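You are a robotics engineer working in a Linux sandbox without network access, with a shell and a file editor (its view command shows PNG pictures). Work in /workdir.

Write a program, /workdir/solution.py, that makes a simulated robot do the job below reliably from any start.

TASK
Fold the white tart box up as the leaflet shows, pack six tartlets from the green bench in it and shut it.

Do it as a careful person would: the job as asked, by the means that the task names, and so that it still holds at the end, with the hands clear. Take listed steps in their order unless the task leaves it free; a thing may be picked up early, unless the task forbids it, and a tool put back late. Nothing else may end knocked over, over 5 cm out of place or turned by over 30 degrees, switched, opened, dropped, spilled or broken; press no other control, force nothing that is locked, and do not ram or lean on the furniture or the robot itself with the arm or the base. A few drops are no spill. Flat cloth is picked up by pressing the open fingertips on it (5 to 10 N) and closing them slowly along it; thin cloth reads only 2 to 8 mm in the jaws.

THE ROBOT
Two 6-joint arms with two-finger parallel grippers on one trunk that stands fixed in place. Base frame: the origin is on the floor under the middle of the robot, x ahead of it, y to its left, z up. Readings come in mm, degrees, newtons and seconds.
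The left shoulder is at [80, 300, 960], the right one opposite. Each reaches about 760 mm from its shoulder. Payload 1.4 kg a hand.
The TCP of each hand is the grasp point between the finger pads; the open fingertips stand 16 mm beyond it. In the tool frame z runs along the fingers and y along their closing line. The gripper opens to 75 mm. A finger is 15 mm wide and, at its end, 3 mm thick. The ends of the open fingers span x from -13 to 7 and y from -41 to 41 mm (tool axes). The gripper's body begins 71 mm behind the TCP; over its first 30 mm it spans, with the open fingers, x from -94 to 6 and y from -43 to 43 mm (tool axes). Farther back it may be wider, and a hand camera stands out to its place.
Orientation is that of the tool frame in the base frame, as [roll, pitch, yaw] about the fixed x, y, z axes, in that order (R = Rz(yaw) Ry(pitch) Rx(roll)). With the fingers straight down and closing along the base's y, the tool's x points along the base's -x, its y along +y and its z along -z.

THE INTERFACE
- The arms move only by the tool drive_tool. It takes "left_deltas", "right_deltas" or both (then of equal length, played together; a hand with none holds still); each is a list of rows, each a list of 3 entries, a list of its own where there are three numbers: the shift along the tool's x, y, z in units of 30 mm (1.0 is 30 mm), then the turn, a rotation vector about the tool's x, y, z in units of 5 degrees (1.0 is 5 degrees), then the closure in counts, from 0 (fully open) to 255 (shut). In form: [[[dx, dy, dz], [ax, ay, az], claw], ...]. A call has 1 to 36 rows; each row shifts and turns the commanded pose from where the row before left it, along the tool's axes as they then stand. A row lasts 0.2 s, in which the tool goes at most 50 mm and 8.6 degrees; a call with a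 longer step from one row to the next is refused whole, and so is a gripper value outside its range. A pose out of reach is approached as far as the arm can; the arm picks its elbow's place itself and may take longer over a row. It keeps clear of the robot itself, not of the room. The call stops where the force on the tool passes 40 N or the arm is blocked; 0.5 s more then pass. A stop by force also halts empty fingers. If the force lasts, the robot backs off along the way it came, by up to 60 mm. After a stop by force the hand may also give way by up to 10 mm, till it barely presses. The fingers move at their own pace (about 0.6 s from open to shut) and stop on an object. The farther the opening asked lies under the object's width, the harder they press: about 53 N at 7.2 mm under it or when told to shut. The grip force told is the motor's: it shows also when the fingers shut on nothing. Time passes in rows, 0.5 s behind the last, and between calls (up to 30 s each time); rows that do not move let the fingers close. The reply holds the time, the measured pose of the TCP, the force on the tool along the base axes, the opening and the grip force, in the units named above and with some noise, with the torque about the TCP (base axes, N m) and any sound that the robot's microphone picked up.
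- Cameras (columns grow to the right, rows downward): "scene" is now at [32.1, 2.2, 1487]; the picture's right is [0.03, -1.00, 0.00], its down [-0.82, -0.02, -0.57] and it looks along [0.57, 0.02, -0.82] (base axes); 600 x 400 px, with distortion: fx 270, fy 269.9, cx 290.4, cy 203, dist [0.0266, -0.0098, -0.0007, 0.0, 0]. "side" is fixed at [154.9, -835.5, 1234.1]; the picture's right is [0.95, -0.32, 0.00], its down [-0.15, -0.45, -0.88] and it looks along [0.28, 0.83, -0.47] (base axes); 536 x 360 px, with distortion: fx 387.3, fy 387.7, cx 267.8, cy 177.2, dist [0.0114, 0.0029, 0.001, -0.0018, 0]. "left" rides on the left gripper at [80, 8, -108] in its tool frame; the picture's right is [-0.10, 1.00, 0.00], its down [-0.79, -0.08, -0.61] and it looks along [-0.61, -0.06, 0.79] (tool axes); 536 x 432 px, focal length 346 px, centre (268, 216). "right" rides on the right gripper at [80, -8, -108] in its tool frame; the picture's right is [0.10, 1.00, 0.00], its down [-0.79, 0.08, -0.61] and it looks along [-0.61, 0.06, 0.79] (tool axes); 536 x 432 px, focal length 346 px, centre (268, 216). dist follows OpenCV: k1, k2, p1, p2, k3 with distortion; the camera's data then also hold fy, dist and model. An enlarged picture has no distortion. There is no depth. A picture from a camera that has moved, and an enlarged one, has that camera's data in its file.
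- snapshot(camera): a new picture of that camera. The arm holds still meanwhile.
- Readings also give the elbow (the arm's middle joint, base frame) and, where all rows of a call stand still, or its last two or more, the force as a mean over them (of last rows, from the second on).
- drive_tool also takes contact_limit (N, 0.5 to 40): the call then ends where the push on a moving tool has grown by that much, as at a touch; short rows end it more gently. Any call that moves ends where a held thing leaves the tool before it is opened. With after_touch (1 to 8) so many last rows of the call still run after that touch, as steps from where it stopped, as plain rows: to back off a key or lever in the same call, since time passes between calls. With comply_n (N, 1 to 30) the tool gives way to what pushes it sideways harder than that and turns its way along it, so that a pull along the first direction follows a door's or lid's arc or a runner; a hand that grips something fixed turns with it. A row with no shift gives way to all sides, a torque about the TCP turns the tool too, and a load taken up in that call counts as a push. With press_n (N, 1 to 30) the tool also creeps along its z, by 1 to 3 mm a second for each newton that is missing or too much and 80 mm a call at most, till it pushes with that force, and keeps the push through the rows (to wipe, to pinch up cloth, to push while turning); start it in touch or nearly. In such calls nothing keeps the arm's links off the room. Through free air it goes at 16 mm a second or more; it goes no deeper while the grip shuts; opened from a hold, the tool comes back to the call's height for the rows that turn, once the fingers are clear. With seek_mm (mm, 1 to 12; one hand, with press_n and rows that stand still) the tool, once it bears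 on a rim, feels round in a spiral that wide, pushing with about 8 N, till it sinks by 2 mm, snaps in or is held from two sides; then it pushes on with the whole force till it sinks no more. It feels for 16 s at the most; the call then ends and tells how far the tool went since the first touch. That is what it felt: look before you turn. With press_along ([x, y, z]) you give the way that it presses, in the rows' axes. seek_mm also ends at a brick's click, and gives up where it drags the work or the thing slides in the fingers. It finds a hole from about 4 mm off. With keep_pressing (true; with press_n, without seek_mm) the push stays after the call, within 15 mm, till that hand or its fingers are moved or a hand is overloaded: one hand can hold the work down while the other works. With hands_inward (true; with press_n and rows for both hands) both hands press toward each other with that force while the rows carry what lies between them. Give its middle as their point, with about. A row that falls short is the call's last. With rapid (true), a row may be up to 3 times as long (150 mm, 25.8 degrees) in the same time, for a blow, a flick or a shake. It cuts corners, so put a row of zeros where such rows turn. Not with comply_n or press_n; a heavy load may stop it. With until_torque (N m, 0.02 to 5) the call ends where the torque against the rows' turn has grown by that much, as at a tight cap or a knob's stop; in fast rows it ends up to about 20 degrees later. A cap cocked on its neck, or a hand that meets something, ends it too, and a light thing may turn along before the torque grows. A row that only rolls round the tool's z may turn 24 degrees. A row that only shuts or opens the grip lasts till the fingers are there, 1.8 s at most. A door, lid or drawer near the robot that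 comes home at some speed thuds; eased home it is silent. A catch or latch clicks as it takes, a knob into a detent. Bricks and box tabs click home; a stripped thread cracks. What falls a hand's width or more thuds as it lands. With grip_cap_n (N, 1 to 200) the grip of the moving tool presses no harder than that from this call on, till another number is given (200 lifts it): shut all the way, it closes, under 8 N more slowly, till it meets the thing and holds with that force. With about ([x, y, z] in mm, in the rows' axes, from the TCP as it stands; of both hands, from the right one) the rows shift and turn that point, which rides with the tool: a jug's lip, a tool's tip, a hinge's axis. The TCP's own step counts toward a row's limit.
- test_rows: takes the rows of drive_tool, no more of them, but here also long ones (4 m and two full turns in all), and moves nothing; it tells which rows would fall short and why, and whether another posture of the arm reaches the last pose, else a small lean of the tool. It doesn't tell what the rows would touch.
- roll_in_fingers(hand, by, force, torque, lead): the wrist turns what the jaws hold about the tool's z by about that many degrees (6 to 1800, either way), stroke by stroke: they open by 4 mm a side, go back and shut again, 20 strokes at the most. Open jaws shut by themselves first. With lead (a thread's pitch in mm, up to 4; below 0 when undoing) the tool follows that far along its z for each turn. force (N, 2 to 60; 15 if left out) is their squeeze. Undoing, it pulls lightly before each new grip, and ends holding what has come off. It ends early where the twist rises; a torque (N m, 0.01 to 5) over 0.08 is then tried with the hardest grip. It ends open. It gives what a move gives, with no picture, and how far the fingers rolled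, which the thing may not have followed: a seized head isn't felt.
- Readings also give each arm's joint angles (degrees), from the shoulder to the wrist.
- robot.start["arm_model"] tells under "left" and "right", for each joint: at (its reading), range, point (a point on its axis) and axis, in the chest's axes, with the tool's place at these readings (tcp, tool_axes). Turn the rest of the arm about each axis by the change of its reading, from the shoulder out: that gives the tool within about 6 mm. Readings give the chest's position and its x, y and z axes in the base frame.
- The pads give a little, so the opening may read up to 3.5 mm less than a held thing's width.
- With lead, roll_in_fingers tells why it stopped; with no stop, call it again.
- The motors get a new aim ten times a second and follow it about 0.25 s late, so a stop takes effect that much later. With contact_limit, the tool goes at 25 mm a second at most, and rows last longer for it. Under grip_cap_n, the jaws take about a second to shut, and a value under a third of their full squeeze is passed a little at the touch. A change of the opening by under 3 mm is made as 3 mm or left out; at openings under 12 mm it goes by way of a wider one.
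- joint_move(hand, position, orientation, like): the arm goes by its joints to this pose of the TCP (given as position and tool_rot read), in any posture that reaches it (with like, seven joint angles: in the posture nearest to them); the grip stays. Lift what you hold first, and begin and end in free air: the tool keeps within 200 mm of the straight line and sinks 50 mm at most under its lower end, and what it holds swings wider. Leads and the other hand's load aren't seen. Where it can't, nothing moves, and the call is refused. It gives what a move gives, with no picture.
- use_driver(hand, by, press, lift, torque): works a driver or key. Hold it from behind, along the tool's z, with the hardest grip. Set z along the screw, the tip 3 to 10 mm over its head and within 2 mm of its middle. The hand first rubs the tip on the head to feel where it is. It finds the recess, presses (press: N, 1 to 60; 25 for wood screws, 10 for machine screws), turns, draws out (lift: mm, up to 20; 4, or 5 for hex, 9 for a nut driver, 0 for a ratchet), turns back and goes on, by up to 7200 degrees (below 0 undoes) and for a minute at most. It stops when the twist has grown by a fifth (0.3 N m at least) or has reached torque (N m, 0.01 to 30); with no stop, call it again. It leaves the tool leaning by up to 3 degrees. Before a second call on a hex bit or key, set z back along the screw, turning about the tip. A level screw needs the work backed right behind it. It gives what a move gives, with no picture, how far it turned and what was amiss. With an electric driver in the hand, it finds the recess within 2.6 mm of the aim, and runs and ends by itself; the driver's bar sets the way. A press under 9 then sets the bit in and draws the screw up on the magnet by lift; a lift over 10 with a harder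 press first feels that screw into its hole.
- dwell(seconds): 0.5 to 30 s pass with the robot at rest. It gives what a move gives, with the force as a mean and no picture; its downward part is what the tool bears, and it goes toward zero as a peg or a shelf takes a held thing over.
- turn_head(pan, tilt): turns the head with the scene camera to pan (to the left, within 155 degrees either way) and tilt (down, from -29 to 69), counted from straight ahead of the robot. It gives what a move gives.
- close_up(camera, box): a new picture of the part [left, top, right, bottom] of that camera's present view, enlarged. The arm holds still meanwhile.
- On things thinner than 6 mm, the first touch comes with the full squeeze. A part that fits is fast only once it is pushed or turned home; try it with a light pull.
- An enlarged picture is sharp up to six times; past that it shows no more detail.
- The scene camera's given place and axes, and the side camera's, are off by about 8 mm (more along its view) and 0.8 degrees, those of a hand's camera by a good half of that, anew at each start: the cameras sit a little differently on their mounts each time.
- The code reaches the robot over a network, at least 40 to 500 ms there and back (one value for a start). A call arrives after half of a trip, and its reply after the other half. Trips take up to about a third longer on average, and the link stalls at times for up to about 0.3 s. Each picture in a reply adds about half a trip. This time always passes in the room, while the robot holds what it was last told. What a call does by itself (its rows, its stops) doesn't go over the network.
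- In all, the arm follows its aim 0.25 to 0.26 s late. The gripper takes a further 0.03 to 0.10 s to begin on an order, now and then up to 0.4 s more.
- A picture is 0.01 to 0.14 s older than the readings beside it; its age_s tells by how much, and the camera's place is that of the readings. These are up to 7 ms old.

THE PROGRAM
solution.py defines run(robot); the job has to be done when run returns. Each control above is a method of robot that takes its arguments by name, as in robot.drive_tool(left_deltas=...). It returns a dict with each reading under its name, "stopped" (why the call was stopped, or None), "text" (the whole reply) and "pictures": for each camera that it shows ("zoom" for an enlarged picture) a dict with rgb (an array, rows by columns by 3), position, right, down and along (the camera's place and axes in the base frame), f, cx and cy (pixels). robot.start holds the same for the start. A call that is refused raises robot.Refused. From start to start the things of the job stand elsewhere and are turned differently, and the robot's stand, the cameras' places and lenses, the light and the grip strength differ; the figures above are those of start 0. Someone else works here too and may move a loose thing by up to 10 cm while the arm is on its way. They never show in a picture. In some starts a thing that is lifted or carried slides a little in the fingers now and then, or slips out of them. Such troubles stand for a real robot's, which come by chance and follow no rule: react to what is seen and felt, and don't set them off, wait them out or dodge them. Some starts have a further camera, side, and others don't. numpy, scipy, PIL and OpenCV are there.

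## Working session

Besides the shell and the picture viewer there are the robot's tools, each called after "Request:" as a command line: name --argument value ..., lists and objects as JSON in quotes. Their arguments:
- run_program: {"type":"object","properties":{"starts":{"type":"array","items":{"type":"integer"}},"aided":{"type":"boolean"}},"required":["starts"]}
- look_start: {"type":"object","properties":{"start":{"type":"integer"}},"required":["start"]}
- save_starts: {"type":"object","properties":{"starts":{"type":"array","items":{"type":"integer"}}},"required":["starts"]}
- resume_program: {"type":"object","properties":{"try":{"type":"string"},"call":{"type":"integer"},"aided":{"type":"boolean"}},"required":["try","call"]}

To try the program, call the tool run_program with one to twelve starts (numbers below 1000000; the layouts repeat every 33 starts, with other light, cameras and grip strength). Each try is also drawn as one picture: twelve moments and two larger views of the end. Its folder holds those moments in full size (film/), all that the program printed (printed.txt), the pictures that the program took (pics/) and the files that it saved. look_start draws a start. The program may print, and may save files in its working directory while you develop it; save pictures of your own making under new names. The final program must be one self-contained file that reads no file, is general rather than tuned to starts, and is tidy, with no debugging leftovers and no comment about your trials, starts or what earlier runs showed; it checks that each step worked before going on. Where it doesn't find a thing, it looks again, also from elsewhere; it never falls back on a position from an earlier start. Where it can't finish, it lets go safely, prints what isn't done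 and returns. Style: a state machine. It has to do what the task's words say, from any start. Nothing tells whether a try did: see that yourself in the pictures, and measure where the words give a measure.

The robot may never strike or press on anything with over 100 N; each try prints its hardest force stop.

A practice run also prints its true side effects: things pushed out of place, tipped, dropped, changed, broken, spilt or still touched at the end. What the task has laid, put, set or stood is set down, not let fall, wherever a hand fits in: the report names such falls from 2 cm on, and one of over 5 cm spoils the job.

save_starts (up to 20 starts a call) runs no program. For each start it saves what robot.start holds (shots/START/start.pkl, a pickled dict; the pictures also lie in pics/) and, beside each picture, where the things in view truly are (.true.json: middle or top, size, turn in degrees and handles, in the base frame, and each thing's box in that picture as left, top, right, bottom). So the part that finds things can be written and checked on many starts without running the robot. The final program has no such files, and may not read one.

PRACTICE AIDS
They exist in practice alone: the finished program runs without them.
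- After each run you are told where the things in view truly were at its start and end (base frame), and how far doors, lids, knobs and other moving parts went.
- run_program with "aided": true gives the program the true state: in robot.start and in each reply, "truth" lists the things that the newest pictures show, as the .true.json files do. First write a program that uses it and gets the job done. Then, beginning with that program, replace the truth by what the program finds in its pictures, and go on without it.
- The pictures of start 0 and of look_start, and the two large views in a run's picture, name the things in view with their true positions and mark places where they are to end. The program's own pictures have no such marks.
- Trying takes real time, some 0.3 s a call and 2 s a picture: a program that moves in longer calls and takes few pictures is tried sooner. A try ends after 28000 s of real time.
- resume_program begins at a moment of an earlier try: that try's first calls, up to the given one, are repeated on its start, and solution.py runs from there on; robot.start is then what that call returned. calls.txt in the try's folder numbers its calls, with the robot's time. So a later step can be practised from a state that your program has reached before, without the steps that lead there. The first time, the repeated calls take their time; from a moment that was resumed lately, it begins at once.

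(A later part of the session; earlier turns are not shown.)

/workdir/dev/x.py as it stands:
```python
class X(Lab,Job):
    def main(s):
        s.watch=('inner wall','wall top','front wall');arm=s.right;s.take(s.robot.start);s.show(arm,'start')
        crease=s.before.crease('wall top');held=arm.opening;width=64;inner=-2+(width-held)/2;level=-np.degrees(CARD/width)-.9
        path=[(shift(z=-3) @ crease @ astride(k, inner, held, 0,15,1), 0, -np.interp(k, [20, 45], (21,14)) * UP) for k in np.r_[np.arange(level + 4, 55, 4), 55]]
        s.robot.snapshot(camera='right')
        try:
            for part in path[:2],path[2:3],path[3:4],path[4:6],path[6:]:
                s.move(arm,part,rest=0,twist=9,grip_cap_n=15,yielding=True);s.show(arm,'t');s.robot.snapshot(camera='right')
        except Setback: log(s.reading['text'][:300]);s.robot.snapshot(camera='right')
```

```bash
cd /workdir; cat src/g_fold.py
```

```text
# ------------------------------------------------------------------ folding

SIDES = ('near side', 'far side')
WINGS = ('far wing', 'near wing')
LOCKED = {'front wall': 90, 'wall top': 83, 'inner wall': 97, 'near side': 89.5, 'far side': 89.5, 'near front ear': 90, 'far front ear': 90}
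# The way of the leading fingertip that rolls the front wall over: inward of the crease, height, tilt, opening.
RAISE = [(-135, 40, 52, 0), (-124, 9, 52, 0), (-71, 9, 52, 0), (-65, 24, 52, 0), (-54, 42, 53, 10), (-39, 56, 54, 22), (-23, 64, 55, 30),
         (-6, 68, 55, 34), (12, 67, 52, 38)]
ROLL = [(24, 62, 44, 46), (33, 50, 28, 47), (35, 40, 12, 46), (32, 30, 0, 42)]
SQUEEZE = [(28, 31, 0, 32), (22, 31, 0, 25), (16, 30, 0, 18), (10, 30, 0, 10)]


class Folding(Hands):
    """The leaflet's steps. Card springs back, so each crease is taken well past where it is to stand, and held there."""

    def work_place(self):
        return lying(min(max(self.edge + 68, 365), np.interp(-215, PLAN_Y, self.left.fence) - 165), -215, 180)

    def packing_place(self):
        return lying(max(self.edge + 105, 400), -150, 168)

    def prise(self, name, lifts, spots, span, inset):
        """Lifts a panel that lies on the bench: the jaws take it from its crease to its edge, and the hand tips inward."""
        arm, crease, angle = self.right, self.box.crease(name), self.box.angles[name]
        forces = (21, 14) if angle < 15 else (13, 10)
        extent = span * cos(angle) + CARD / 2 * sin(angle)
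        width = min(extent + inset + 10, OPEN)
        level = -np.degrees(CARD / width) - .9
        other, things = self.other(arm), self.standing(*hanging_on(name))

        def most_tilt(choice):
            T = crease @ astride(level, -inset, width, *choice)
            room = arm.leeway([T, T @ shift(z=-55), shift(x=-14) @ T], width, other, things)
            if room <= 3:
                return None
            tilt = next((k for k in range(5, 60, 5) if arm.room(crease @ astride(k, -inset, extent, *choice), extent, other, things) <= 3), 60)
            return tilt - 5, min(room, 10)

        def score(choice):
            found = most_tilt(choice)
            return found and sum(found) - .2 * abs(choice[1]) - .02 * abs(choice[0])

        choice = best([(a, lean, flip) for a in spots for lean in (0, -15, 15) for flip in (1, -1)], score, 'lifting the ' + name)
        tilt = most_tilt(choice)[0]
        log('prise', name, angle, choice, tilt)
        T, height = crease @ astride(level, -inset, width, *choice), span * sin(angle)
        self.approach(arm, T @ shift(z=-height - 40), T @ shift(z=-height - 12), width)
        self.expect(self.box.bent({lifts: max(angle + 5, 20)}), lifts)
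        T = shift(z=-3) @ T
        self.move(arm, T @ shift(z=-8), rest=0)
        self.move(arm, [T, (T, None, -forces[0] * UP)], step=5)
        self.move(arm, T, width=0, rest=5, grip_cap_n=15)
        held = arm.opening
        self.show(arm, 'held')
        if held > extent - 8:
            inner = -inset + (width - held) / 2
            self.move(arm, [(shift(z=-3) @ crease @ astride(k, inner, held, *choice), 0, -np.interp(k, [20, 45], forces) * UP)
                            for k in np.r_[np.arange(level + 4, tilt, 4), tilt]], rest=0, twist=9, grip_cap_n=15, yielding=True)
        self.show(arm, 'tilted')
        self.move(arm, [(shift(z=6) @ arm.aim, None, (0, 0, 0)), (shift(z=10) @ arm.aim, min(arm.opening + 16, OPEN))],
                  width=min(arm.opening + 4, OPEN), grip_cap_n=200, yielding=True)
        self.move(arm, T @ shift(z=-55), twist=8, rest=0)

    def plan_pinch(self, name, place):
        """How to close the jaws on a side that stands a little open, and how far it can be folded with the box at place."""
        arm, crease, angle, span = self.right, self.box.crease(name), self.box.angles[name], WIDTHS[name]
        moved, other, plans = self.box.moved(place).crease(name), self.other(arm), []
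        for ahead in 0, 12, 24, 34, 44, 52, 58:
            start = angle + ahead
            if angle < 15 or start > max(95, angle):
                continue
            lowest = max(5 * cos(ahead) / sin(angle), (4 + (span * sin(ahead) + 11) * cos(start)) / sin(start))
            for choice in [(a, lean, flip) for a in (0, -40, 40) for lean in (0, -15, 15, -30, 30) for flip in (1, -1)]:
                overlap = min(span * cos(ahead) - lowest - .12 * abs(choice[1]), 26)
                if overlap < 13:
                    continue
                closing = [jaws_at_edge(crease, span, start, skew, overlap, choice) for skew in np.linspace(ahead, 0, 8)]
                entry = closing[0][0]
                room = arm.leeway([entry, entry @ shift(z=-45), closing[-1]], closing[0][1] + 19, other)
                if room <= 3:
                    continue
                top = next((a for a in range(80, 155, 5) if arm.room(moved @ along_panel(a, span - overlap, *choice), 3, other) <= 3), 155) - 5
                if top >= 120:
                    value = top + min(room, 10) + .5 * min(overlap, 20) - .2 * ahead - .15 * abs(choice[1]) - .03 * abs(choice[0])
                    plans.append((value, (start, top, closing, (span - overlap, *choice))))
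        return max(plans, key=lambda plan: plan[0])[1] if plans else None

    def raise_side(self, name):
        """Prises a side up till the jaws can pinch it; pinched, it takes the box to its work place and is folded."""
        arm, place = self.right, self.work_place()
        plan = self.plan_pinch(name, place)
        if plan is None:
            return self.prise(name, name, (0, -40, 40), WIDTHS[name], 6)
        start, top, closing, grip = plan
        log('fold', name, start, top, np.round(grip))
        here, there, upright = self.box.crease(name), self.box.moved(place).crease(name), max(start, 80)

        def arc(crease, first, last, count):
            return [crease @ along_panel(a, *grip) for a in np.linspace(first, last, count)]

        poses, widths = zip(*closing)
        self.approach(arm, poses[0] @ shift(z=-45), poses[0] @ shift(z=-30), widths[0] + 19)
        self.expect(self.box.bent({name: sprung(upright)}), name)
        self.move(arm, poses[0], step=6)
        self.move(arm, [(poses[0], widths[0] + 8)] + list(zip(poses[:1] + poses, widths + (0,))), rest=3, yielding=True)
        self.check_pinch(arm, name)
        self.expect(self.box.moved(place).bent({name: sprung(top) + 3}), *hanging_on(name))
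        self.move(arm, arc(here, start, upright, 6) + arc(there, upright, upright, 1), step=14, twist=5)
        self.move(arm, arc(there, upright, top, 10), twist=8)
        self.take(self.robot.dwell(seconds=12))
        self.show(arm, 'top')
        self.move(arm, arc(there, top, 83, 9), twist=8)
        self.let_go(arm, 30, -50 * arm.aim[:3, 2])

    def ear_pose(self, name, angle, side_angle, flip, lean):
        crease = self.box.bent({PANELS[name][0]: side_angle}).crease(name)
        upward = np.sign(crease[2, 1])
        return crease @ along_panel(angle, 41, upward * 29, (90 + lean) * upward, flip)

    def plan_ear(self, name, target, sides):
        """How to pinch an ear from above and turn it to target, and the poses that this takes."""
        arm, angle = self.right, self.box.angles[name]

        def poses(choice):
            ahead, *grip = choice
            return [self.ear_pose(name, a, *grip) @ shift(z=z)
                    for a, z in [(a, 0) for a in np.linspace(angle + ahead, target, 9)] + [(85, -40), (angle + ahead, -50)]]

        def score(choice):
            room = arm.leeway(poses(choice), 20)
            return min(room, 10) - .1 * choice[0] - .2 * abs(choice[1] - 86) - .15 * abs(choice[3]) if room > 2.5 else None

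        choice = best([(ahead, side, flip, lean) for ahead in (0, 12, 24) for side in sides for flip in (1, -1) for lean in (0, -12, 12)],
                      score, 'folding the ' + name)
        log(name, angle, choice, score(choice))
        return choice, poses(choice)

    def fold_ear(self, name, choice, target, seconds):
        """Turns an ear about its upright crease, while the other hand holds the box."""
        arm, angle, side = self.right, self.box.angles[name], PANELS[name][0]
        ahead, *grip = choice
        T = self.ear_pose(name, angle + ahead, *grip)
        entry = pose(self.ear_pose(name, angle + ahead / 3, (self.box.angles[side] + grip[0]) / 2, *grip[1:])[:3, 3], T[:3, :3])
        width = 26 + abs(self.box.angles[side] - grip[0]) * .6 + ahead * .7
        self.approach(arm, entry @ shift(z=-50), entry @ shift(z=-30), width, confirm=False)
        self.move(arm, entry, step=6)
        self.move(arm, (T, 0), step=3, rest=3, yielding=True)
        self.check_pinch(arm, name)
        rest = sprung(target) + seconds / 4
        self.expect(self.box.bent({name: rest}), name, side)
        self.move(arm, [self.ear_pose(name, a, *grip) for a in np.linspace(angle + ahead, target, 21)], twist=8)
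        self.take(self.robot.dwell(seconds=seconds))
        self.show(arm, 'top')
        self.move(arm, [self.ear_pose(name, a, *grip) for a in np.linspace(target, rest, 10)], twist=8)
        self.let_go(arm, 26, -45 * arm.aim[:3, 2])

    def fold_front_ear(self, name):
        if self.bring(self.work_place(), SIDES):
            return
        choice, poses = self.plan_ear(name, 150, (78, 86))
        spots = [(x, -152, CARD) for x in ((35, 0, -30) if name == 'far front ear' else (-60, -30, 0))]
        T = self.plan_press(self.left, apply(self.box.place, spots), self.right.sweep(poses, 20))
        self.press(self.left, T, 10)
        self.look()
        self.fold_ear(name, choice, 150, 5)
        self.release(self.left)

    def fold_back_ear(self, name):
        if self.bring(self.work_place(), SIDES):
            return
        choice, poses = self.plan_ear(name, 155, (90,))
        walls = [wall for wall in (*SIDES, 'front wall') if wall != PANELS[name][0]]
        self.grip(*self.plan_grip([self.left], walls, [(self.box.place, self.right.sweep(poses, 10))]))
        self.look()
        self.fold_ear(name, choice, 155, 15)
        self.let_go(self.left, 24, 50 * UP)

    def start_inner_wall(self):
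        if not self.bring(self.work_place(), SIDES):
            self.prise('wall top', 'inner wall', (-25, 0, 25), 52, 2)

    def hold_upright(self, name, rival):
        """Stands the jaws astride a side, one fingertip pressing the floor down. Gives the move that sets the side upright."""
        arm, crease, span = self.right, self.box.crease(name), WIDTHS[name]
        things = self.standing(*hanging_on(name))
        inset, tilt = min(50, OPEN - 10 - span * cos(self.box.angles[name])), 8
        width = CARD / 2 + inset * cos(tilt) + span * cos(95 - tilt)

        def score(choice):
            T = crease @ astride(tilt, -inset, OPEN, *choice)
            room = min(arm.room(T, OPEN, rival, things), arm.room(T @ shift(z=-75), OPEN))
            return min(room, 12) - .05 * abs(choice[1]) - .1 * abs(choice[0]) if room > 3 else None

        choice = best([(a, lean, flip) for a in (0, -20, -40) for lean in (0, -15, 15, -28, 28, -40, 40) for flip in (1, -1)],
                      score, 'holding the ' + name)
        log('hold', choice, score(choice))
        T, clear = shift(z=-2) @ crease @ astride(tilt, -inset, OPEN, *choice), span / cos(choice[1])
        self.approach(arm, T @ shift(z=-clear - 25), T @ shift(z=-clear - 10), OPEN)
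        self.move(arm, [T @ shift(z=-12), T, (T, None, -14 * UP)], step=8, rest=0)
        self.show(arm, 'hold')
        return shift(z=-2) @ crease @ astride(tilt, -inset, width, *choice), width

    def roll_front(self):
        """The left hand shovels the front wall up, rolls the inner wall over the ears and squeezes the two together."""
        if self.bring(self.work_place(), SIDES):
            return
        left, right = self.left, self.right

        def path(points, lean):
            return [(self.box.crease('front wall') @ leading_tip(*point, 47, lean, 1), point[3]) for point in points]

        def score(lean):
            room = left.leeway(path(RAISE + ROLL + SQUEEZE, lean), None, None, tartlet_balls(self.tartlets))
            return min(room, 10) - .2 * abs(lean - 21) if room > 3 else None

        lean = best([15, 18, 21, 24, 27, 30], score, 'the front wall')
        log('roll', lean, score(lean))
        upright = self.hold_upright('far side', left.sweep(path(RAISE + ROLL, lean), None))
        self.look()
        axes = self.box.crease('front wall')[:3, :3]
        raising = [(*item, axes @ unit([-point[1], 0, -point[0]]) * 1.5) for item, point in zip(path(RAISE, lean), RAISE)]
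        self.approach(left, raising[0][0], raising[0][0], 0, confirm=False)
        self.expect(self.box.bent({'front wall': 48, 'wall top': 25, 'inner wall': 62}), *hanging_on('front wall'))
        self.move(left, path(RAISE[1:3], lean), step=9)
        self.move(left, raising[3:-1], step=9, twist=4, yielding=True)
        self.show(left, 'up')
        self.move(right, upright, step=2)
        self.move(left, raising[-1:], step=9, twist=4, yielding=True)
        for item, point in zip(path(ROLL, lean), ROLL):
            for _ in range(4):
                self.track(left, [item], 16, step=9, twist=4, yielding=True)
                if left.pose[2, 3] - left.aim[2, 3] < 6 or point[2] > 20:
                    break
            self.show(left, 'roll')
        self.move(left, left.aim, push=-4 * UP, yielding=True)
        self.move(right, right.aim, width=upright[1] + 7, yielding=True)
        for item in path(SQUEEZE, lean):
            self.move(left, [item], step=9, rest=2, yielding=True)
        self.move(left, left.aim, width=0, push=(0, 0, 0), rest=4, yielding=True)
        self.check_pinch(left, 'rolled wall', 14)
        self.let_go(right, OPEN, -70 * right.aim[:3, 2])
        self.mark('squeezed')
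        self.lock_front()

    def lock_front(self):
        """The right hand presses on the rolled wall's top while the left one works the inner wall till both tabs click home."""
        left, right, crease = self.left, self.right, self.box.crease('front wall')
        other = np.vstack([left.cover(q, 12) for q in (left.goal, left.joints)])

        def place(choice):
            along, roll, lean = choice
            return fingertips(apply(crease, [-1, along, 56]), crease[:3, :3] @ heading(roll), crease[:3, :3] @ [0, sin(lean), -cos(lean)])

        def score(choice):
            room, q = right.leeway([place(choice), shift(z=40) @ place(choice)], 0, other), right.solve(place(choice))
            room = min(room, gap_between(right.cover(q + right.give(q) @ (-30 * UP), 0), other) / 3 + 2)
            return min(room, 8) - .02 * abs(choice[0]) - 3 * abs(sin(choice[1])) - .2 * choice[2] if room > 2 else None

        T = place(best([(a, roll, lean) for a in (-55, -70, -85) for roll in range(0, 360, 30) for lean in (0, 8)], score, 'the wall top'))
        slack = self.box
        self.expect(self.box.bent(LOCKED))
        self.move(right, right.aim, width=0, rest=2)
        self.press(right, T, 20, confirm=False)
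        for attempt in range(8):
            if self.clicks > 1:
                break
            if attempt == 1:
                self.move(left, shift(z=BENCH + 13 - apply(left.pose, [0, 0, TIP])[2]) @ left.aim, step=6, yielding=True)
            if attempt % 2 == 0:
                self.move(right, right.aim, push=-18 * UP, rest=0)
            self.move(left, left.aim, width=0, rest=5, grip_cap_n=200 if attempt % 2 else 5, yielding=True)
            self.move(right, right.aim, push=-28 * UP, rest=2)
            self.show(right, 'pressed')
            self.move(left, left.aim, width=12.5, rest=4, grip_cap_n=200, yielding=True)
            self.show(left, 'eased')
        self.before = slack
        self.release(right)
        self.let_go(left, 26 if self.clicks > 1 else 50, 55 * UP)

    def locked(self):
        return self.clicks > 1 and self.box.angles['front wall'] > 76

    def raise_back(self):
        """Rolls the tray over its back crease while the lid lies on the bench, and sets it down again."""
        if self.bring(self.work_place(), SIDES):
            return
        arm, box = self.right, self.box
        hinge = box.crease('back wall')

        def poses(choice, angles):
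            slide, wall, *grip = choice
            T = box.crease(wall) @ along_panel(90, 28, 0, *grip)
            return [hinge @ shift(-slide * a / 90, 0, -min(a / 8, 4)) @ spin([0, 1, 0], a) @ invert(hinge) @ T for a in angles]

        def score(choice):
            room = arm.leeway(poses(choice, range(0, 91, 15)), 9, self.other(arm))
            return min(room, 12) - .1 * abs(choice[2]) - .02 * choice[0] if room > 3 else None

        choice = best([(slide, wall, lean, flip) for slide in (60, 120) for wall in SIDES for lean in (-30, -15, 15, 30) for flip in (1, -1)],
                      score, 'raising the back wall')
        log('back', choice, score(choice))
        self.grip(arm, poses(choice, [0])[0])
        self.expect(box.bent({'back wall': 39}), 'back wall')
        arm.way_down = arm.aim
        self.move(arm, poses(choice, np.linspace(0, 90, 19)), step=14, twist=5)
        self.take(self.robot.dwell(seconds=20))
        self.show(arm, 'top')
        self.move(arm, poses(choice, np.linspace(90, 0, 19)), step=14, twist=5)
        self.let_go(arm, 24, 50 * UP)

    def plan_lid_fold(self, box, name, target, rival=None):
        """How the right hand pinches a wing from its upper end, or the flap from its edge: its pose by the panel's angle."""
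        arm, start = self.right, box.angles[name]

        def place(choice, angle, part):
            _, tilt, along, lean, flip = choice
            crease = box.bent({'back wall': box.angles['back wall'] + tilt * part}).crease(name)
            return crease @ along_panel(angle, 22 if name == 'flap' else 29, along, lean, flip)

        def poses(choice):
            path = [place(choice, np.interp(t, [0, 1], [start + choice[0], target]), t) for t in np.linspace(0, 1, 7)]
            return path + [path[0] @ shift(z=-50), place(choice, sprung(target), 0) @ shift(z=-45)]

        def score(choice):
            room = arm.leeway(poses(choice), 20, rival)
            return min(room, 10) - .15 * choice[0] - .06 * abs(choice[1]) - .02 * abs(choice[2]) if room > 3 else None

        if name == 'flap':
            grips = [(tilt, along, lean, flip) for tilt in (0, -15, -30) for along in (0, -40, 40) for lean in (0, -25, 25) for flip in (1, -1)]
        else:
            up = 1 if name == 'near wing' else -1
            grips = [(tilt, up * 38, up * lean, up) for tilt in (0, 15, 30) for lean in (72, 62, 82)]
        choice = best([(ahead, *grip) for ahead in (0, 15, 30) for grip in grips], score, 'folding the ' + name)
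        log(name, choice, score(choice))
        return choice[0], lambda angle, part: place(choice, angle, part), poses(choice)

    def fold_on_lid(self, name, target, seconds):
        """Folds a wing or the flap, while the left hand holds the tray."""
        arm, start = self.right, self.box.angles[name]
        ahead, place, _ = self.plan_lid_fold(self.box, name, target, self.other(arm))
        entry = pose(place(start + ahead / 3, 0)[:3, 3], place(start + ahead, 0)[:3, :3])
        self.approach(arm, entry @ shift(z=-50), entry @ shift(z=-32), 30 + .7 * ahead, confirm=False)
        self.move(arm, entry, step=6)
        self.move(arm, (place(start + ahead, 0), 0), step=3, rest=3, yielding=True)
        self.check_pinch(arm, name)
        rest = sprung(target) + seconds / 5
        self.expect(self.box.bent({name: rest}), name)
        self.move(arm, [place(np.interp(t, [0, 1], [start + ahead, target]), t) for t in np.linspace(0, 1, 20)], twist=8)
        self.take(self.robot.dwell(seconds=seconds))
        self.show(arm, 'top')
        self.move(arm, [place(np.interp(t, [0, 1], [rest, target]), t) for t in np.linspace(1, 0, 10)], twist=8)
        self.let_go(arm, 30, -45 * arm.aim[:3, 2])
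        self.park(arm)

    def fold_wings(self, names):
        """The left hand turns the tray and tips it forward, which brings the wings within the right hand's reach."""
        if apart(self.box.place, self.packing_place())[0] > 20 and self.bring(self.work_place(), SIDES):
            return
        tipped = lying(max(self.edge + 110, 432), -160, 125) @ shift(y=-80) @ spin([1, 0, 0], 15) @ shift(y=80)
        swept = np.vstack([self.right.sweep(self.plan_lid_fold(self.box.moved(tipped), name, 157)[2], 20) for name in names])
        self.grip(*self.plan_grip([self.left], ['front wall'], [(tipped, swept), (self.packing_place(), None)]))
        self.carry(self.left, tipped)
        for name in names:
            self.look(lifted=True)
            self.fold_on_lid(name, 157, 30)
        self.look(lifted=True)
        self.carry(self.left, self.packing_place())
        self.let_go(self.left, 24, 50 * UP)

    def fold_flap(self):
        if self.bring(self.packing_place(), ['front wall']):
            return
        swept = self.right.sweep(self.plan_lid_fold(self.box, 'flap', 110)[2], 20)
        self.grip(*self.plan_grip([self.left], ['front wall'], [(self.box.place, swept)]))
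        self.look()
        self.fold_on_lid('flap', 110, 1)
        self.let_go(self.left, 24, 50 * UP)
```

```bash
cd /workdir; cat src/h_pack.py; cat dev/lab.py; cat dev/dry.py; cat dev/last.sh
```

```text
# ------------------------------------------------------------------ the tartlets

SLOTS = np.array([(x, y, 0.) for y in (31, -28) for x in (-59, 0, 59)])
TARTLET_GRIP = 1.7
PICK_WIDTH, PLACE_WIDTH = 68., 56.


def round_tartlet(spot, ground, tilt, way):
    """The hand's pose round a tartlet: the fingers lean out by tilt along the heading way, and close level."""
    z = heading(way) * sin(tilt) - UP * cos(tilt)
    height = 5 + TIP * cos(tilt) + 7 * sin(tilt)
    return pose([*spot, ground + 14] - z * (height - 14) / cos(tilt), frame(z, -heading(way)))


class Packing(Folding):
    """Moving tartlets: out of the blank's way, and into the tray."""

    def in_tray(self, spot):
        x, y, _ = apply(invert(self.box.place), [*spot, BENCH])
        return self.box.angles['front wall'] > 80 and abs(x) < 100 and abs(y) < 76

    def ground(self, spot):
        return BENCH + CARD * self.in_tray(spot)

    def slots(self):
        return apply(self.box.place, SLOTS)[:, :2]

    def seated(self, spot):
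        return cdist([spot], self.slots()).min() < 12

    def in_the_way(self, spot, margin=0):
        x, y = self.work_place()[:2, 3]
        return spot[0] < x + 230 + margin and spot[1] < y + 260 + margin

    def around(self, spot):
        """Balls on the box and on all tartlets but this one."""
        card = self.box.points()
        card = card[card[:, 2] > BENCH + 8]
        return np.vstack([np.c_[card, np.full(len(card), 2.)], tartlet_balls([other for other in self.tartlets if other is not spot])])

    def plan_hold(self, arm, spot, tilt, width, things):
        """The hand's best heading round a tartlet at spot, and the room that it has there. Its balls are larger than the fingers."""
        other, slim = self.other(arm), things - [0, 0, 0, 9]

        def room(way):
            T = round_tartlet(spot, self.ground(spot), tilt, way)
            return min(arm.leeway([T, shift(z=25) @ T, shift(z=65) @ T], width, other, slim), 8)

        outward = bearing(spot - arm_base(arm.hand)[:2])
        return max((room(outward + swing) - abs(swing) / 400, outward + swing) for swing in range(-110, 111, 10))

    def plan_transfer(self, spot, targets):
        """The arm, tilt and headings with which a tartlet is best taken to one of the targets; None if there are none."""
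        things, plans = self.around(spot), []
        for arm in self.left, self.right:
            for tilt in 0, 8, 16, 24, 31, 38, 43, 47, 50:
                room, way = self.plan_hold(arm, spot, tilt, PLACE_WIDTH if self.in_tray(spot) else PICK_WIDTH, things)
                for rank, target in enumerate(targets if room > 1 else []):
                    room_there, way_there = self.plan_hold(arm, target, tilt, PLACE_WIDTH, things)
                    if room_there > 1.5:
                        plans.append((min(room, room_there, 5) - tilt / 30 - rank / 5, (arm, tilt, spot, way, target, way_there)))
        for _, plan in sorted(plans, key=lambda plan: -plan[0])[:12]:
            with suppress(Setback):
                self.carrying_path(*plan, things)
                return plan
        return None

    def free_spots(self, spot):
        """A few places on the bench, handy for the left arm, where a tartlet is in nothing's way."""
        taken = np.vstack([self.box.points()[:, :2]] + [other for other in self.tartlets if other is not spot])
        grid = [np.array([x, y]) for x in np.arange(self.edge + 45, 600, 20) for y in np.arange(40, 420, 20.)]
        free = [place for place in grid if self.on_bench(place, 40) and not self.in_the_way(place, 35) and cdist([place], taken).min() > 80]
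        free.sort(key=lambda place: np.linalg.norm(place - spot) / 3 + abs(np.linalg.norm(place - arm_base('left')[:2]) - 400))
        return free[:24:4]

    def carrying_path(self, arm, tilt, spot, way, target, way_there, things):
        """Poses from spot to target, each between them as low as lets the hand and the tartlet pass the things."""
        start, goal = round_tartlet(spot, self.ground(spot), tilt, way), round_tartlet(target, self.ground(target) + 1, tilt, way_there)
        other, load = self.other(arm), tartlet_balls([spot], self.ground(spot))
        load[:, :3] = apply(invert(start), load[:, :3])
        line = [blend(start, goal, t) for t in np.linspace(0, 1, int(apart(start, goal)[0] / 14) + 2)]

        def clear(T):
            balls = np.vstack([arm.balls(T, 50), np.c_[apply(T, load[:, :3]), load[:, 3]]])
            return arm.room(T, 50, other) > .8 and gap_between(balls, things) > 4

        def lift(T):
            for z in range(14, 125, 5):
                if clear(shift(z=z) @ T):
                    return z
            raise Setback('there is no clear way for the tartlet')

        return [start] + [shift(z=z) @ T for z, T in zip(maximum_filter1d([lift(T) for T in line], 5), line)] + [goal]

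    def sight_tartlet(self, arm, spot):
        """The foot of the tartlet that should be at spot, as the hand's own camera sees it."""
        (view, _), ground = self.hand_view(arm), self.ground(spot)
        seen = tartlets_in(view, spot[0] + np.arange(-70, 70.), spot[1] + np.arange(-70, 70.), ground)
        nearest = min(seen, key=lambda other: np.linalg.norm(other - spot), default=None)
        if nearest is None or np.linalg.norm(nearest - spot) > 18:
            raise Setback('the tartlet is not where it was')
        return tartlet_fit(view, np.r_[nearest, ground], 2)

    def sight_load(self, arm, foot):
        """The foot of the tartlet between the jaws, which should be at foot."""
        view, _ = self.hand_view(arm)
        for side in 1, -1:
            finger = [(x, side * (arm.opening / 2 + y), z) for x, y, z in ((7, -2, TIP + 2), (-13, -2, TIP + 2), (7, 8, TIP), (-60, -2, -45), (7, 30, -45))]
            cv2.fillConvexPoly(view.open, cv2.convexHull(view.project(apply(arm.pose, finger)).astype(np.int32)), 0)
        return tartlet_fit(view, foot, 2)

    def lower(self, arm, T):
        """Lets the hand down to T, with a stop just above it to work off the joints' lag."""
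        self.move(arm, [shift(z=18) @ T, shift(z=5) @ T], step=7)
        self.settle(arm, 3)
        self.move(arm, T, step=3)

    def transfer(self, arm, tilt, spot, way, target, way_there):
        """Picks a tartlet up with a light grip, carries it low and sets it down."""
        log('transfer', arm.hand, tilt, spot, way, target, way_there)
        things, hover = self.around(spot), shift(z=62 if self.in_tray(spot) else 42) @ round_tartlet(spot, self.ground(spot), tilt, way)
        self.reach(arm, hover, PLACE_WIDTH if self.in_tray(spot) else PICK_WIDTH)
        self.settle(arm)
        foot = self.sight_tartlet(arm, spot)
        log(' sight', foot - np.r_[spot, self.ground(spot)])
        _, *path, goal = self.carrying_path(arm, tilt, foot[:2], way, target, way_there, things)
        self.lower(arm, round_tartlet(foot[:2], foot[2], tilt, way))
        self.move(arm, arm.aim, width=0, rest=11, grip_cap_n=TARTLET_GRIP)
        self.show(arm, 'picked')
        if not 36 < arm.opening < 54:
            raise Setback('the jaws did not close on the tartlet')
        load = apply(invert(arm.pose), foot) * [1, 0, 1]
        arm.way_down = path[-1:] + [goal]
        self.move(arm, path, step=16, twist=5)
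        self.settle(arm)
        if arm.opening < 36:
            raise Setback('the tartlet slipped out')
        slide = (self.sight_load(arm, apply(arm.pose, load)) - apply(arm.pose, load)) * [1, 1, 0]
        load += arm.pose[:3, :3].T @ slide * np.clip(np.linalg.norm(slide) / 10, .5, 1)
        log(' load', load, slide)
        self.lower(arm, shift(*np.r_[target, self.ground(target) + 1] - apply(goal, load)) @ goal)
        self.show(arm, 'set')
        self.let_go(arm, PLACE_WIDTH, 62 * UP)
        self.show(arm, 'left')

    def vacancies(self, spot):
        """Where a tartlet can go in the tray: at each empty slot, or a little beside it if a neighbour stands close."""
        others = np.array([other for other in self.tartlets if other is not spot] + [(0, 0)])
        empty = [slot for slot in self.slots() if cdist([slot], others).min() > 44]
        steps = [np.array([x, y]) for x in (0, -3, 3, -6, 6) for y in (0, -3, 3, -6, 6)]
        places = [max((slot + step for step in steps),
                      key=lambda place: min(cdist([place], others).min(), 57) - np.linalg.norm(place - slot) / 3) for slot in empty]
        return [place for place in places if cdist([place], others).min() > 51]

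    def make_room(self):
        """Takes a tartlet from where the box is to be folded to a free part of the bench."""
        spots = sorted((spot for spot in self.tartlets if self.in_the_way(spot)), key=lambda spot: -spot[1])
        for spot in spots:
            if plan := self.plan_transfer(spot, self.free_spots(spot)):
                return self.transfer(*plan)
        raise Setback('no hand can take the tartlets out of the way')

    def pack(self):
        """Puts one more tartlet into its place in the tray; one that is too far off is first brought nearer."""
        if not any(map(self.in_tray, self.tartlets)) and self.bring(self.packing_place(), ['front wall']):
            return
        loose = sorted((spot for spot in self.tartlets if not self.seated(spot)),
                       key=lambda spot: (not self.in_tray(spot), np.linalg.norm(spot - arm_base('left')[:2])))
        for relay in False, True:
            for spot in loose:
                if plan := self.plan_transfer(spot, self.free_spots(spot) if relay else self.vacancies(spot)):
                    return self.transfer(*plan)
        raise Setback('no hand can bring another tartlet to the box')

import pickle,zlib,time
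LOG = open('log.txt', 'w')
np.set_printoptions(precision=1, suppress=True, linewidth=200)
def log(*a):
    print(*[round(float(x),1) if isinstance(x,(float,np.floating)) else x for x in a], file=LOG); LOG.flush()
RESUME=None;TRACE=12
def short(k): return ''.join(x[0] for x in k.split())
class Counter:
    def __init__(s,robot,n): s._r=robot; s.n=n; s.start=robot.start; s.Refused=robot.Refused; s.known={}; s.B=None; s.tilt=0; s.tarts=[]; s.t=0; s.note(robot.start)
    def note(s,r):
        s.t=r.get('time',s.t)
        for t in r.get('truth',[]):
            if 'now' in t and 'tart box' in t['name']:
                s.known[t['name'][15:].replace('right','near').replace('left','far').replace('lid wing','wing').replace('lid flap','flap').replace('tuck ','')]=t['now']
            if t['name']=='white tart box': s.B=pose([t['centre'][0],t['centre'][1],750],turn(UP,t['yaw'])) if t['tilt']<6 else pose(t['centre'],turn(UP,t['yaw'])@turn([1,0,0],t['tilt']))@shift(z=-1.4); s.tilt=t['tilt']
        ta=[t['centre']+[t['tilt']] for t in r.get('truth',[]) if t['name']=='tartlet']
        if ta: s.tarts=ta
        if r.get('stopped'): log('  !!',r['stopped'][:150])
        for l in r.get('text','').split('\n'):
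            if any(k in l for k in('sound','hear','click','short','thud')): log('  !!',l[:160])
    def __getattr__(s,k):
        f=getattr(s._r,k)
        def g(**kw):
            s.n+=1; B=s.B; r=f(**kw); s.note(r)
            if 'pictures' in r and r['pictures']: s.pic=list(r['pictures'].values())[0]
            if B is not None and np.linalg.norm(s.B[:3,3]-B[:3,3])>TRACE: log('  ~moved',(s.B[:2,3]-B[:2,3]).round(),k,where())
            return r
        return g
def where(tb=None):
    import traceback
    return [f.name+':'+str(f.lineno) for f in (traceback.extract_tb(tb) if tb else traceback.extract_stack()) if f.name not in('g','send','move','run','main','<module>','withdraw','where','<lambda>','work') and 'solution' in f.filename][-3:]
KINDS=('Arm','Box','Lens')
def dump(o):
    if type(o).__name__ in KINDS: return (type(o).__name__,{k:dump(v) for k,v in o.__dict__.items()})
    return o
def undump(o):
    if isinstance(o,tuple) and len(o)==2 and isinstance(o[0],str) and o[0] in KINDS:
        x=object.__new__(globals()[o[0]]); x.__dict__.update({k:undump(v) for k,v in o[1].items()}); return x
    return o
class Lab:
    "mixin for experiments: compares with the truth, marks for resuming"
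    G=np.eye(4);verbose=False;watch=()
    def __init__(s,robot):
        s.marks={};s.looks=[];s.t0=time.time()
        if RESUME:
            d=pickle.loads(zlib.decompress(RESUME[1])); s.robot=Counter(robot,RESUME[0]); s.robot.known,s.robot.B,s.robot.tarts=d.pop('_truth')
            s.__dict__.update({k:undump(v) for k,v in d.items()}); s.reading=robot.start
        else: super().__init__(Counter(robot,0))
    def mark(s,name):
        d={k:dump(v) for k,v in s.__dict__.items() if k not in('robot','marks','reading','looks','result','t0','verbose','watch','setbacks','sightings')}; d['_truth']=(s.robot.known,s.robot.B,s.robot.tarts)
        s.marks[s.robot.n]=(s.robot.n,zlib.compress(pickle.dumps(d))); pickle.dump(s.marks,open('marks.pkl','wb')); log(f'@{s.robot.n}',name,f't={s.robot.t:.0f}/{time.time()-s.t0:.0f}')
    def trouble(s,e):
        log('SETBACK',str(e)[:110],where(e.__traceback__),s.truth());s.setbacks=getattr(s,'setbacks',0)+1
        if s.setbacks>s.patience: raise SystemExit('patience')
    patience=5
    def truth(s):
        R=s.robot
        if R.B is None: return ''
        return f"box{R.B[:2,3].round()} y{bearing(R.B[:,0])%360:.0f} t{R.tilt:.0f} "+' '.join(f"{short(k)}={v:.0f}" for k,v in R.known.items() if (k in s.unsure or k in s.watch))
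    def show(s,arm,tag=''):
        B=invert(s.box.place if s.robot.B is None else s.G@s.robot.B); M=arm.pose; w=arm.opening
        if tag in('picked','set','left'):
            t=np.array(s.robot.tarts);p=apply(s.G,t[:,:3]);i=np.linalg.norm(p-M[:3,3],axis=1).argmin();H=frame(UP,-M[:3,0])
            return log('   >',tag,'tart-tcp',H.T@(p[i]-M[:3,3]),'in box',apply(B,p[i]).round(),'tilt',t[i,3],'err',H.T@(M[:3,3]-arm.aim[:3,3]),'w',w,'g',s.reading[arm.hand+'_gripper_force'])
        log('   >',tag,arm.hand[0],'tips',apply(B@M,[0,w/2,16]).round(),apply(B@M,[0,-w/2,16]).round() if w>4 else '','err',(B[:3,:3]@(M[:3,3]-arm.aim[:3,3])).round(),'F',(B[:3,:3]@arm.force).round(),'w',w,'g',round(s.reading[arm.hand+'_gripper_force']),s.truth())
    def note(s,arm,error,band):
        open('settle.txt','a').write(' '.join(map(str,[SIGN[arm.hand],*np.r_[arm.goal,error,band,arm.way,arm.trim.ravel()].round(2)]))+'\n')
    def adjust(s):
        super().adjust()
        if s.robot.B is not None: s.G=s.box.place@invert(s.robot.B)
    def report(s,view,box,agreed,shown,lifted):
        R=s.robot;T=None if R.B is None else Box(s.G@R.B,dict(R.known))
        pic={**R.pic,'rgb':cv2.imencode('.png',R.pic['rgb'])[1]}
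        s.looks.append(dict(n=R.n,pic=pic,camera=view.camera,open=np.packbits(view.open>0),guess=dump(s.box),before=dump(s.before),unsure=s.unsure,lifted=lifted,truth=dump(T),found=dump(box)))
        pickle.dump(s.looks,open('looks.pkl','wb'))
        names=[k for k in NAMES if k in s.unsure or (T and abs(T.angles[k]-box.angles[k])>(4,8)[k in('wall top','inner wall')])]
        log(f' {"conf" if lifted=="confirm" else "look"}{R.n} {agreed/(shown+10):.2f}',box.place[:2,3].round(),round(bearing(box.place[:,0])%360),'e',offset(T.place,box.place)[[0,1,5]].round() if T else '',
            ' '.join(f"{short(k)}={box.angles[k]:.0f}"+(f"({T.angles[k]:.0f})" if T else '') for k in names))

def run(robot):
    s=X(robot)
    try: s.main()
    except (Exception,SystemExit) as e: log('FAILED',repr(e)[:200],where(e.__traceback__))
# kinematic dry run of the whole job over saved layouts: arms go where they are told, looks return what is expected
import glob,sys,json,pickle,time,traceback
exec(''.join(open(f).read() for f in sorted(glob.glob('/workdir/src/[a-y]_*.py'))))
np.set_printoptions(precision=0,suppress=True,linewidth=200)
V='-v' in sys.argv
def log(*a):
    if V: print('   ',*[round(float(x),1) if isinstance(x,(float,np.floating)) else x for x in a])
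EDGE=json.load(open('/workdir/dev/edges.json'))
class Fake:
    class Refused(Exception): pass
    def __getattr__(s,k): return lambda **kw:{'text':''}
class Dry(Job):
    def __init__(s,n):
        r=Fake();r.start=pickle.load(open(f'/workdir/shots/{n}/start.pkl','rb'));super().__init__(r);s.n=n;s.rows=0;s.bad=[]
    def send(s,arm,commands,**k):
        arm.joints=arm.goal.copy();s.rows+=len(commands)+3
        if k.get('grip_cap_n')==TARTLET_GRIP: s.hold=48
        if k.get('grip_cap_n')==15: s.hold=50
        if k.get('grip_cap_n')==200: s.hold=2.2
        if k.get('grip_cap_n')==5: s.clicks=2
        arm.opening=max(arm.width,getattr(s,'hold',2.2))
    def jump(s,arm,T): arm.goal=arm.joints=arm.solve(T);arm.adrift=False
    def take(s,r):pass
    def show(s,*a):pass
    def note(s,*a):pass
    def sight_load(s,arm,foot):return foot
    def mark(s,n):log('@',n)
    def confirm(s):pass
    def find_tartlets(s):pass
    def sight_tartlet(s,arm,spot):return np.r_[spot,s.ground(spot)]
    def look(s,lifted=False): s.before,s.unsure=None,()
    def prise(s,name,lifts,*a):
        super().prise(name,lifts,*a);s.box=s.box.bent({lifts:max(s.box.angles[lifts],23)})
    def transfer(s,*a):
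        super().transfer(*a);s.tartlets=[t if t is not a[2] else a[4].copy() for t in s.tartlets];s.moves.append(a[0].hand[0]+str(a[1])+('' if s.in_tray(a[4]) else 'b'))
    def trouble(s,e):
        s.bad.append((s.states()[s.state].goal,str(e),[f.name for f in traceback.extract_tb(e.__traceback__)][1:4]));raise SystemExit
    def survey(s):
        t=json.load(open(glob.glob(f'/workdir/shots/{s.n}/pics/*scene*.true.json')[0]));t=t if isinstance(t,list) else t.get('things',t)
        b=[x for x in t if x['name']=='white tart box'][0];s.box=Box(lying(*b['centre'][:2],b['yaw']));s.moves=[]
        s.tartlets=[np.array(x['centre'][:2]) for x in t if x['name']=='tartlet'];s.edge,fence=EDGE[str(s.n)]
        s.left.fence=s.right.fence=np.where(np.abs(PLAN_Y-b['centre'][1])<230,fence,s.edge+550)
        s.bench=(PLAN_X[:,None]>s.edge)&(PLAN_X[:,None]<s.left.fence)&(PLAN_Y<480);s.surveyed=True
_print=print
def print(*a):
    if not str(a[0]).startswith(('Setback','The box')): _print(*a)
for n in [int(a) for a in sys.argv[1:] if a.isdigit()] or range(20):
    s=Dry(n);t=time.time()
    try: s.work()
    except SystemExit: pass
    print(n,EDGE[str(n)],f'{time.time()-t:.0f}s rows {s.rows}',' '.join(s.moves),s.bad or 'ok')
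#!/bin/sh
# last.sh [run prefix] [grep -v pattern]
cd /workdir; r=${1:-$(ls runs | tail -1 | cut -c1-3)}; for d in runs/${r}*; do echo "== $d"; sed 's/  */ /g; s/\[ /[/g; s/ \]/]/g; s/\.\([] ]\)/\1/g' $d/log.txt | grep -v -E "${2:-^XXX}" | cut -c1-220; done
```

```bash
cd /workdir; cp -r src src_090; printf 'class X(Lab,Job):\n    def main(s): s.work()\n' > dev/x.py; cat dev/edges.json; ls runs | tail -14; dev/last.sh 090_start3 | tail -75
```

```text
{"0": [298, 641], "1": [274, 648], "2": [338, 698], "3": [214, 681], "4": [338, 715], "5": [210, 603], "6": [266, 672], "7": [230, 651], "8": [274, 631], "9": [298, 652], "10": [202, 575], "11": [286, 650], "12": [250, 603], "13": [314, 680], "14": [202, 546], "15": [246, 627], "16": [190, 570], "17": [246, 602], "18": [246, 640], "19": [354, 711]}087_start0
088_start6
089_start6
090_start1
090_start2
090_start3
090_start4
090_start5
090_start7
090_start8
090_start9
091_start1
092_start1
093_start1
near wing (0, 0, 38, 72, 1) 9.2
 > pinch r tips [127 205 90] err [-1 -1 -1] F [1 4 2] w 1.9 g 55 box[437 -166] y125 t15 
 > top r tips [77 201 101] err [2 2 -2] F [-1 -3 2] w 2.1 g 55 box[438 -167] y125 t15 nw=154
 look458 0.32 [434 -168] 125 e [2 -1 -1] nw=94(91)
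 ~moved [-35 17] drive_tool ['fold_wings:1585', 'carry:1205']
 ~moved [5 9] drive_tool ['fold_wings:1586', 'let_go:1141']
 ~moved [1 4] drive_tool ['park:903', 'reach:894', 'travel:784']
 look463 0.35 [406 -137] 164 e [3 -0 -0] 
@464 folding the wings t=1041/1117
flap (0, 0, 0, -25, -1) 10.0
grip left ('front wall', 35, 50, 1) 10.2
 conf466 0.34 [406 -137] 164 e [3 -0 -0] 
 > pinch l tips [31 -83 35] [31 -74 35] err [-2 2 3] F [-0 1 3] w 8.7 g 55 box[407 -141] y164 t0 
 look472 0.34 [405 -141] 164 e [2 -1 -0] 
flap (0, 0, 0, -25, -1) 10.0
 > pinch r tips [-2 253 135] err [-0 1 0] F [-1 6 1] w 1.9 g 55 box[407 -142] y164 t0 
 > top r tips [-3 214 130] err [-1 -2 -2] F [2 8 1] w 2.1 g 55 box[407 -141] y164 t0 f=110
 look488 0.37 [405 -142] 164 e [2 -1 -1] iw=96(104) f=59(59)
@489 folding the flap t=1086/1171
transfer right 24 [358.3 155] 56.8 [453.1 -188.8] -54.2
 sight [2.1 6.4 6.2]
 > picked tart-tcp [-3 0.5 -17.2] in box [126 -274 10] tilt 0.0 err [0.1 0.1 -1.5] w 41.5 g 4.2
 load [4.6 -0.4 20.9] [0.1 -1.6 -0]
 > set tart-tcp [4.2 -1.4 -14] in box [-63 30 13] tilt 1.0 err [0.4 3.5 2.3] w 41.5 g 4.6
 > left tart-tcp [2 -5.7 -75.5] in box [-60 32 13] tilt 0.0 err [1.7 4.8 1.7] w 55.6 g 0.0
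 look511 0.37 [405 -142] 164 e [2 -1 -1] 
transfer left 31 [438.4 175.9] -18.2 [396.3 -172.2] -24.5
 sight [2.4 4 -0.9]
 > picked tart-tcp [-0.3 -2.1 -11.8] in box [56 -317 10] tilt 0.0 err [1.3 -0.8 0.4] w 44.2 g 1.0
 load [7.4 -0.5 22.1] [2.3 -2.2 -0]
 > set tart-tcp [1.8 0.5 -12.6] in box [3 28 12] tilt 0.0 err [-2.3 1.3 -1.9] w 44.1 g 0.8
 > left tart-tcp [-2.6 3.1 -71] in box [3 28 13] tilt 0.0 err [2.1 -1.3 -4.5] w 56.1 g 0.1
 look533 0.37 [405 -142] 164 e [2 -1 -1] iw=96(104)
transfer right 0 [401.8 88.9] 148.7 [336.7 -155.3] 27.6
 sight [2.4 2.6 3.4]
 > picked tart-tcp [5.2 4.8 -9.5] in box [68 -218 10] tilt 0.0 err [-2.1 3.1 -4.9] w 42.3 g 3.1
 load [-2.9 -0.8 16] [2 -0.8 -0]
 > set tart-tcp [1.6 -2.9 -6.6] in box [58 33 15] tilt 2.0 err [1.5 -0.9 1.8] w 42.3 g 3.5
 > left tart-tcp [-2.9 -3 -67] in box [58 34 13] tilt 0.0 err [5.5 -1.7 -1.8] w 56.2 g 0.1
 look555 0.37 [405 -142] 164 e [2 -1 -1] iw=96(104)
transfer left 8 [493.7 235.4] -58.5 [356.5 -98.8] -63.4
 sight [0.7 1.8 2.1]
 > picked tart-tcp [-2.9 -3.5 -14.1] in box [21 -389 10] tilt 0.0 err [-0 -0.4 0.2] w 41.9 g 3.6
 load [2.5 -0.8 21.9] [-1.9 0.2 -0]
 > set tart-tcp [-0.7 -2.7 -14] in box [58 -28 15] tilt 1.0 err [0.6 0.6 3.2] w 41.9 g 4.0
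 > left tart-tcp [-4 -3.2 -69.5] in box [58 -28 13] tilt 0.0 err [3.9 1.1 -5.4] w 55.8 g 0.0
 look579 0.37 [405 -142] 164 e [2 -1 -1] iw=96(104)
transfer right 24 [502.9 57.2] 38.9 [413.1 -115.4] 37.6
 sight [5.5 2.8 5.7]
 > picked tart-tcp [3 -0.3 -10.3] in box [-42 -219 10] tilt 0.0 err [-4.4 1.6 -7.8] w 42.9 g 3.5
 load [-2.6 -0.5 17] [2 0.2 -0]
 > set tart-tcp [6 -1.8 -7.4] in box [-0 -25 13] tilt 0.0 err [-0.5 1.3 2.1] w 42.9 g 3.2
 > left tart-tcp [-2.2 1.7 -69.2] in box [1 -25 13] tilt 0.0 err [6.9 -1.6 2] w 55.9 g 0.0
 look603 0.37 [405 -142] 164 e [2 -1 -1] iw=96(104)
transfer right 38 [611.1 -25.8] -3.5 [469.6 -132.1] 42.3
 sight [5.4 1.6 4.2]
 > picked tart-tcp [0.2 -1 -14.3] in box [-168 -168 10] tilt 0.0 err [0.5 -1.1 -1.8] w 43.5 g 3.2
 load [6.8 -0.7 20.2] [3.1 1 -0]
 > set tart-tcp [2.1 -1.3 -11.5] in box [-60 -23 13] tilt 1.0 err [0.2 0.5 0.7] w 43.5 g 2.0
 > left tart-tcp [-9.2 4.3 -82.6] in box [-60 -23 13] tilt 0.0 err [11.5 -5.2 9.8] w 56.5 g 0.0
 look625 0.37 [405 -142] 164 e [3 -1 -1] 
@626 packing the six tartlets t=1366/1420
pushing the lid over (0, 0, -1) 10.0
backing the front wall (0, 0, 1) 10.0
 conf628 0.36 [405 -142] 164 e [3 -0 -1] iw=96(104)
 > over r tips [-3 42 70] [-2 82 30] err [-1 -0 -1] F [-1 2 5] w 56.5 g 1 box[408 -138] y164 t0 bw=90 l=59
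 look645 0.33 [407 -138] 164 e [3 -1 -0] wt=84(75) bw=89(90) l=62(59)
@645 lid t=1396/1459
flap at -9.2 110.5
tucking the flap in (0, 0, 1) 10.0
 > tucked l tips [-2 -62 66] err [1 1 -3] F [7 -3 3] w 0.0 g 42 box[407 -143] y164 t0 bw=85 l=74
 > down r tips [-2 37 61] [-2 77 21] err [-1 -0 6] F [1 5 10] w 57.0 g 3 box[407 -143] y164 t0 bw=86 l=79
 > pressed l tips [-6 -51 53] err [-2 0 4] F [-1 -1 4] w 0.0 g 42 box[407 -140] y164 t0 bw=87 l=92
 look671 0.38 [407 -139] 163 e [3 0 -1] wt=84(75) bw=85(87) l=96(92)
@672 shutting the box t=1435/1521
```

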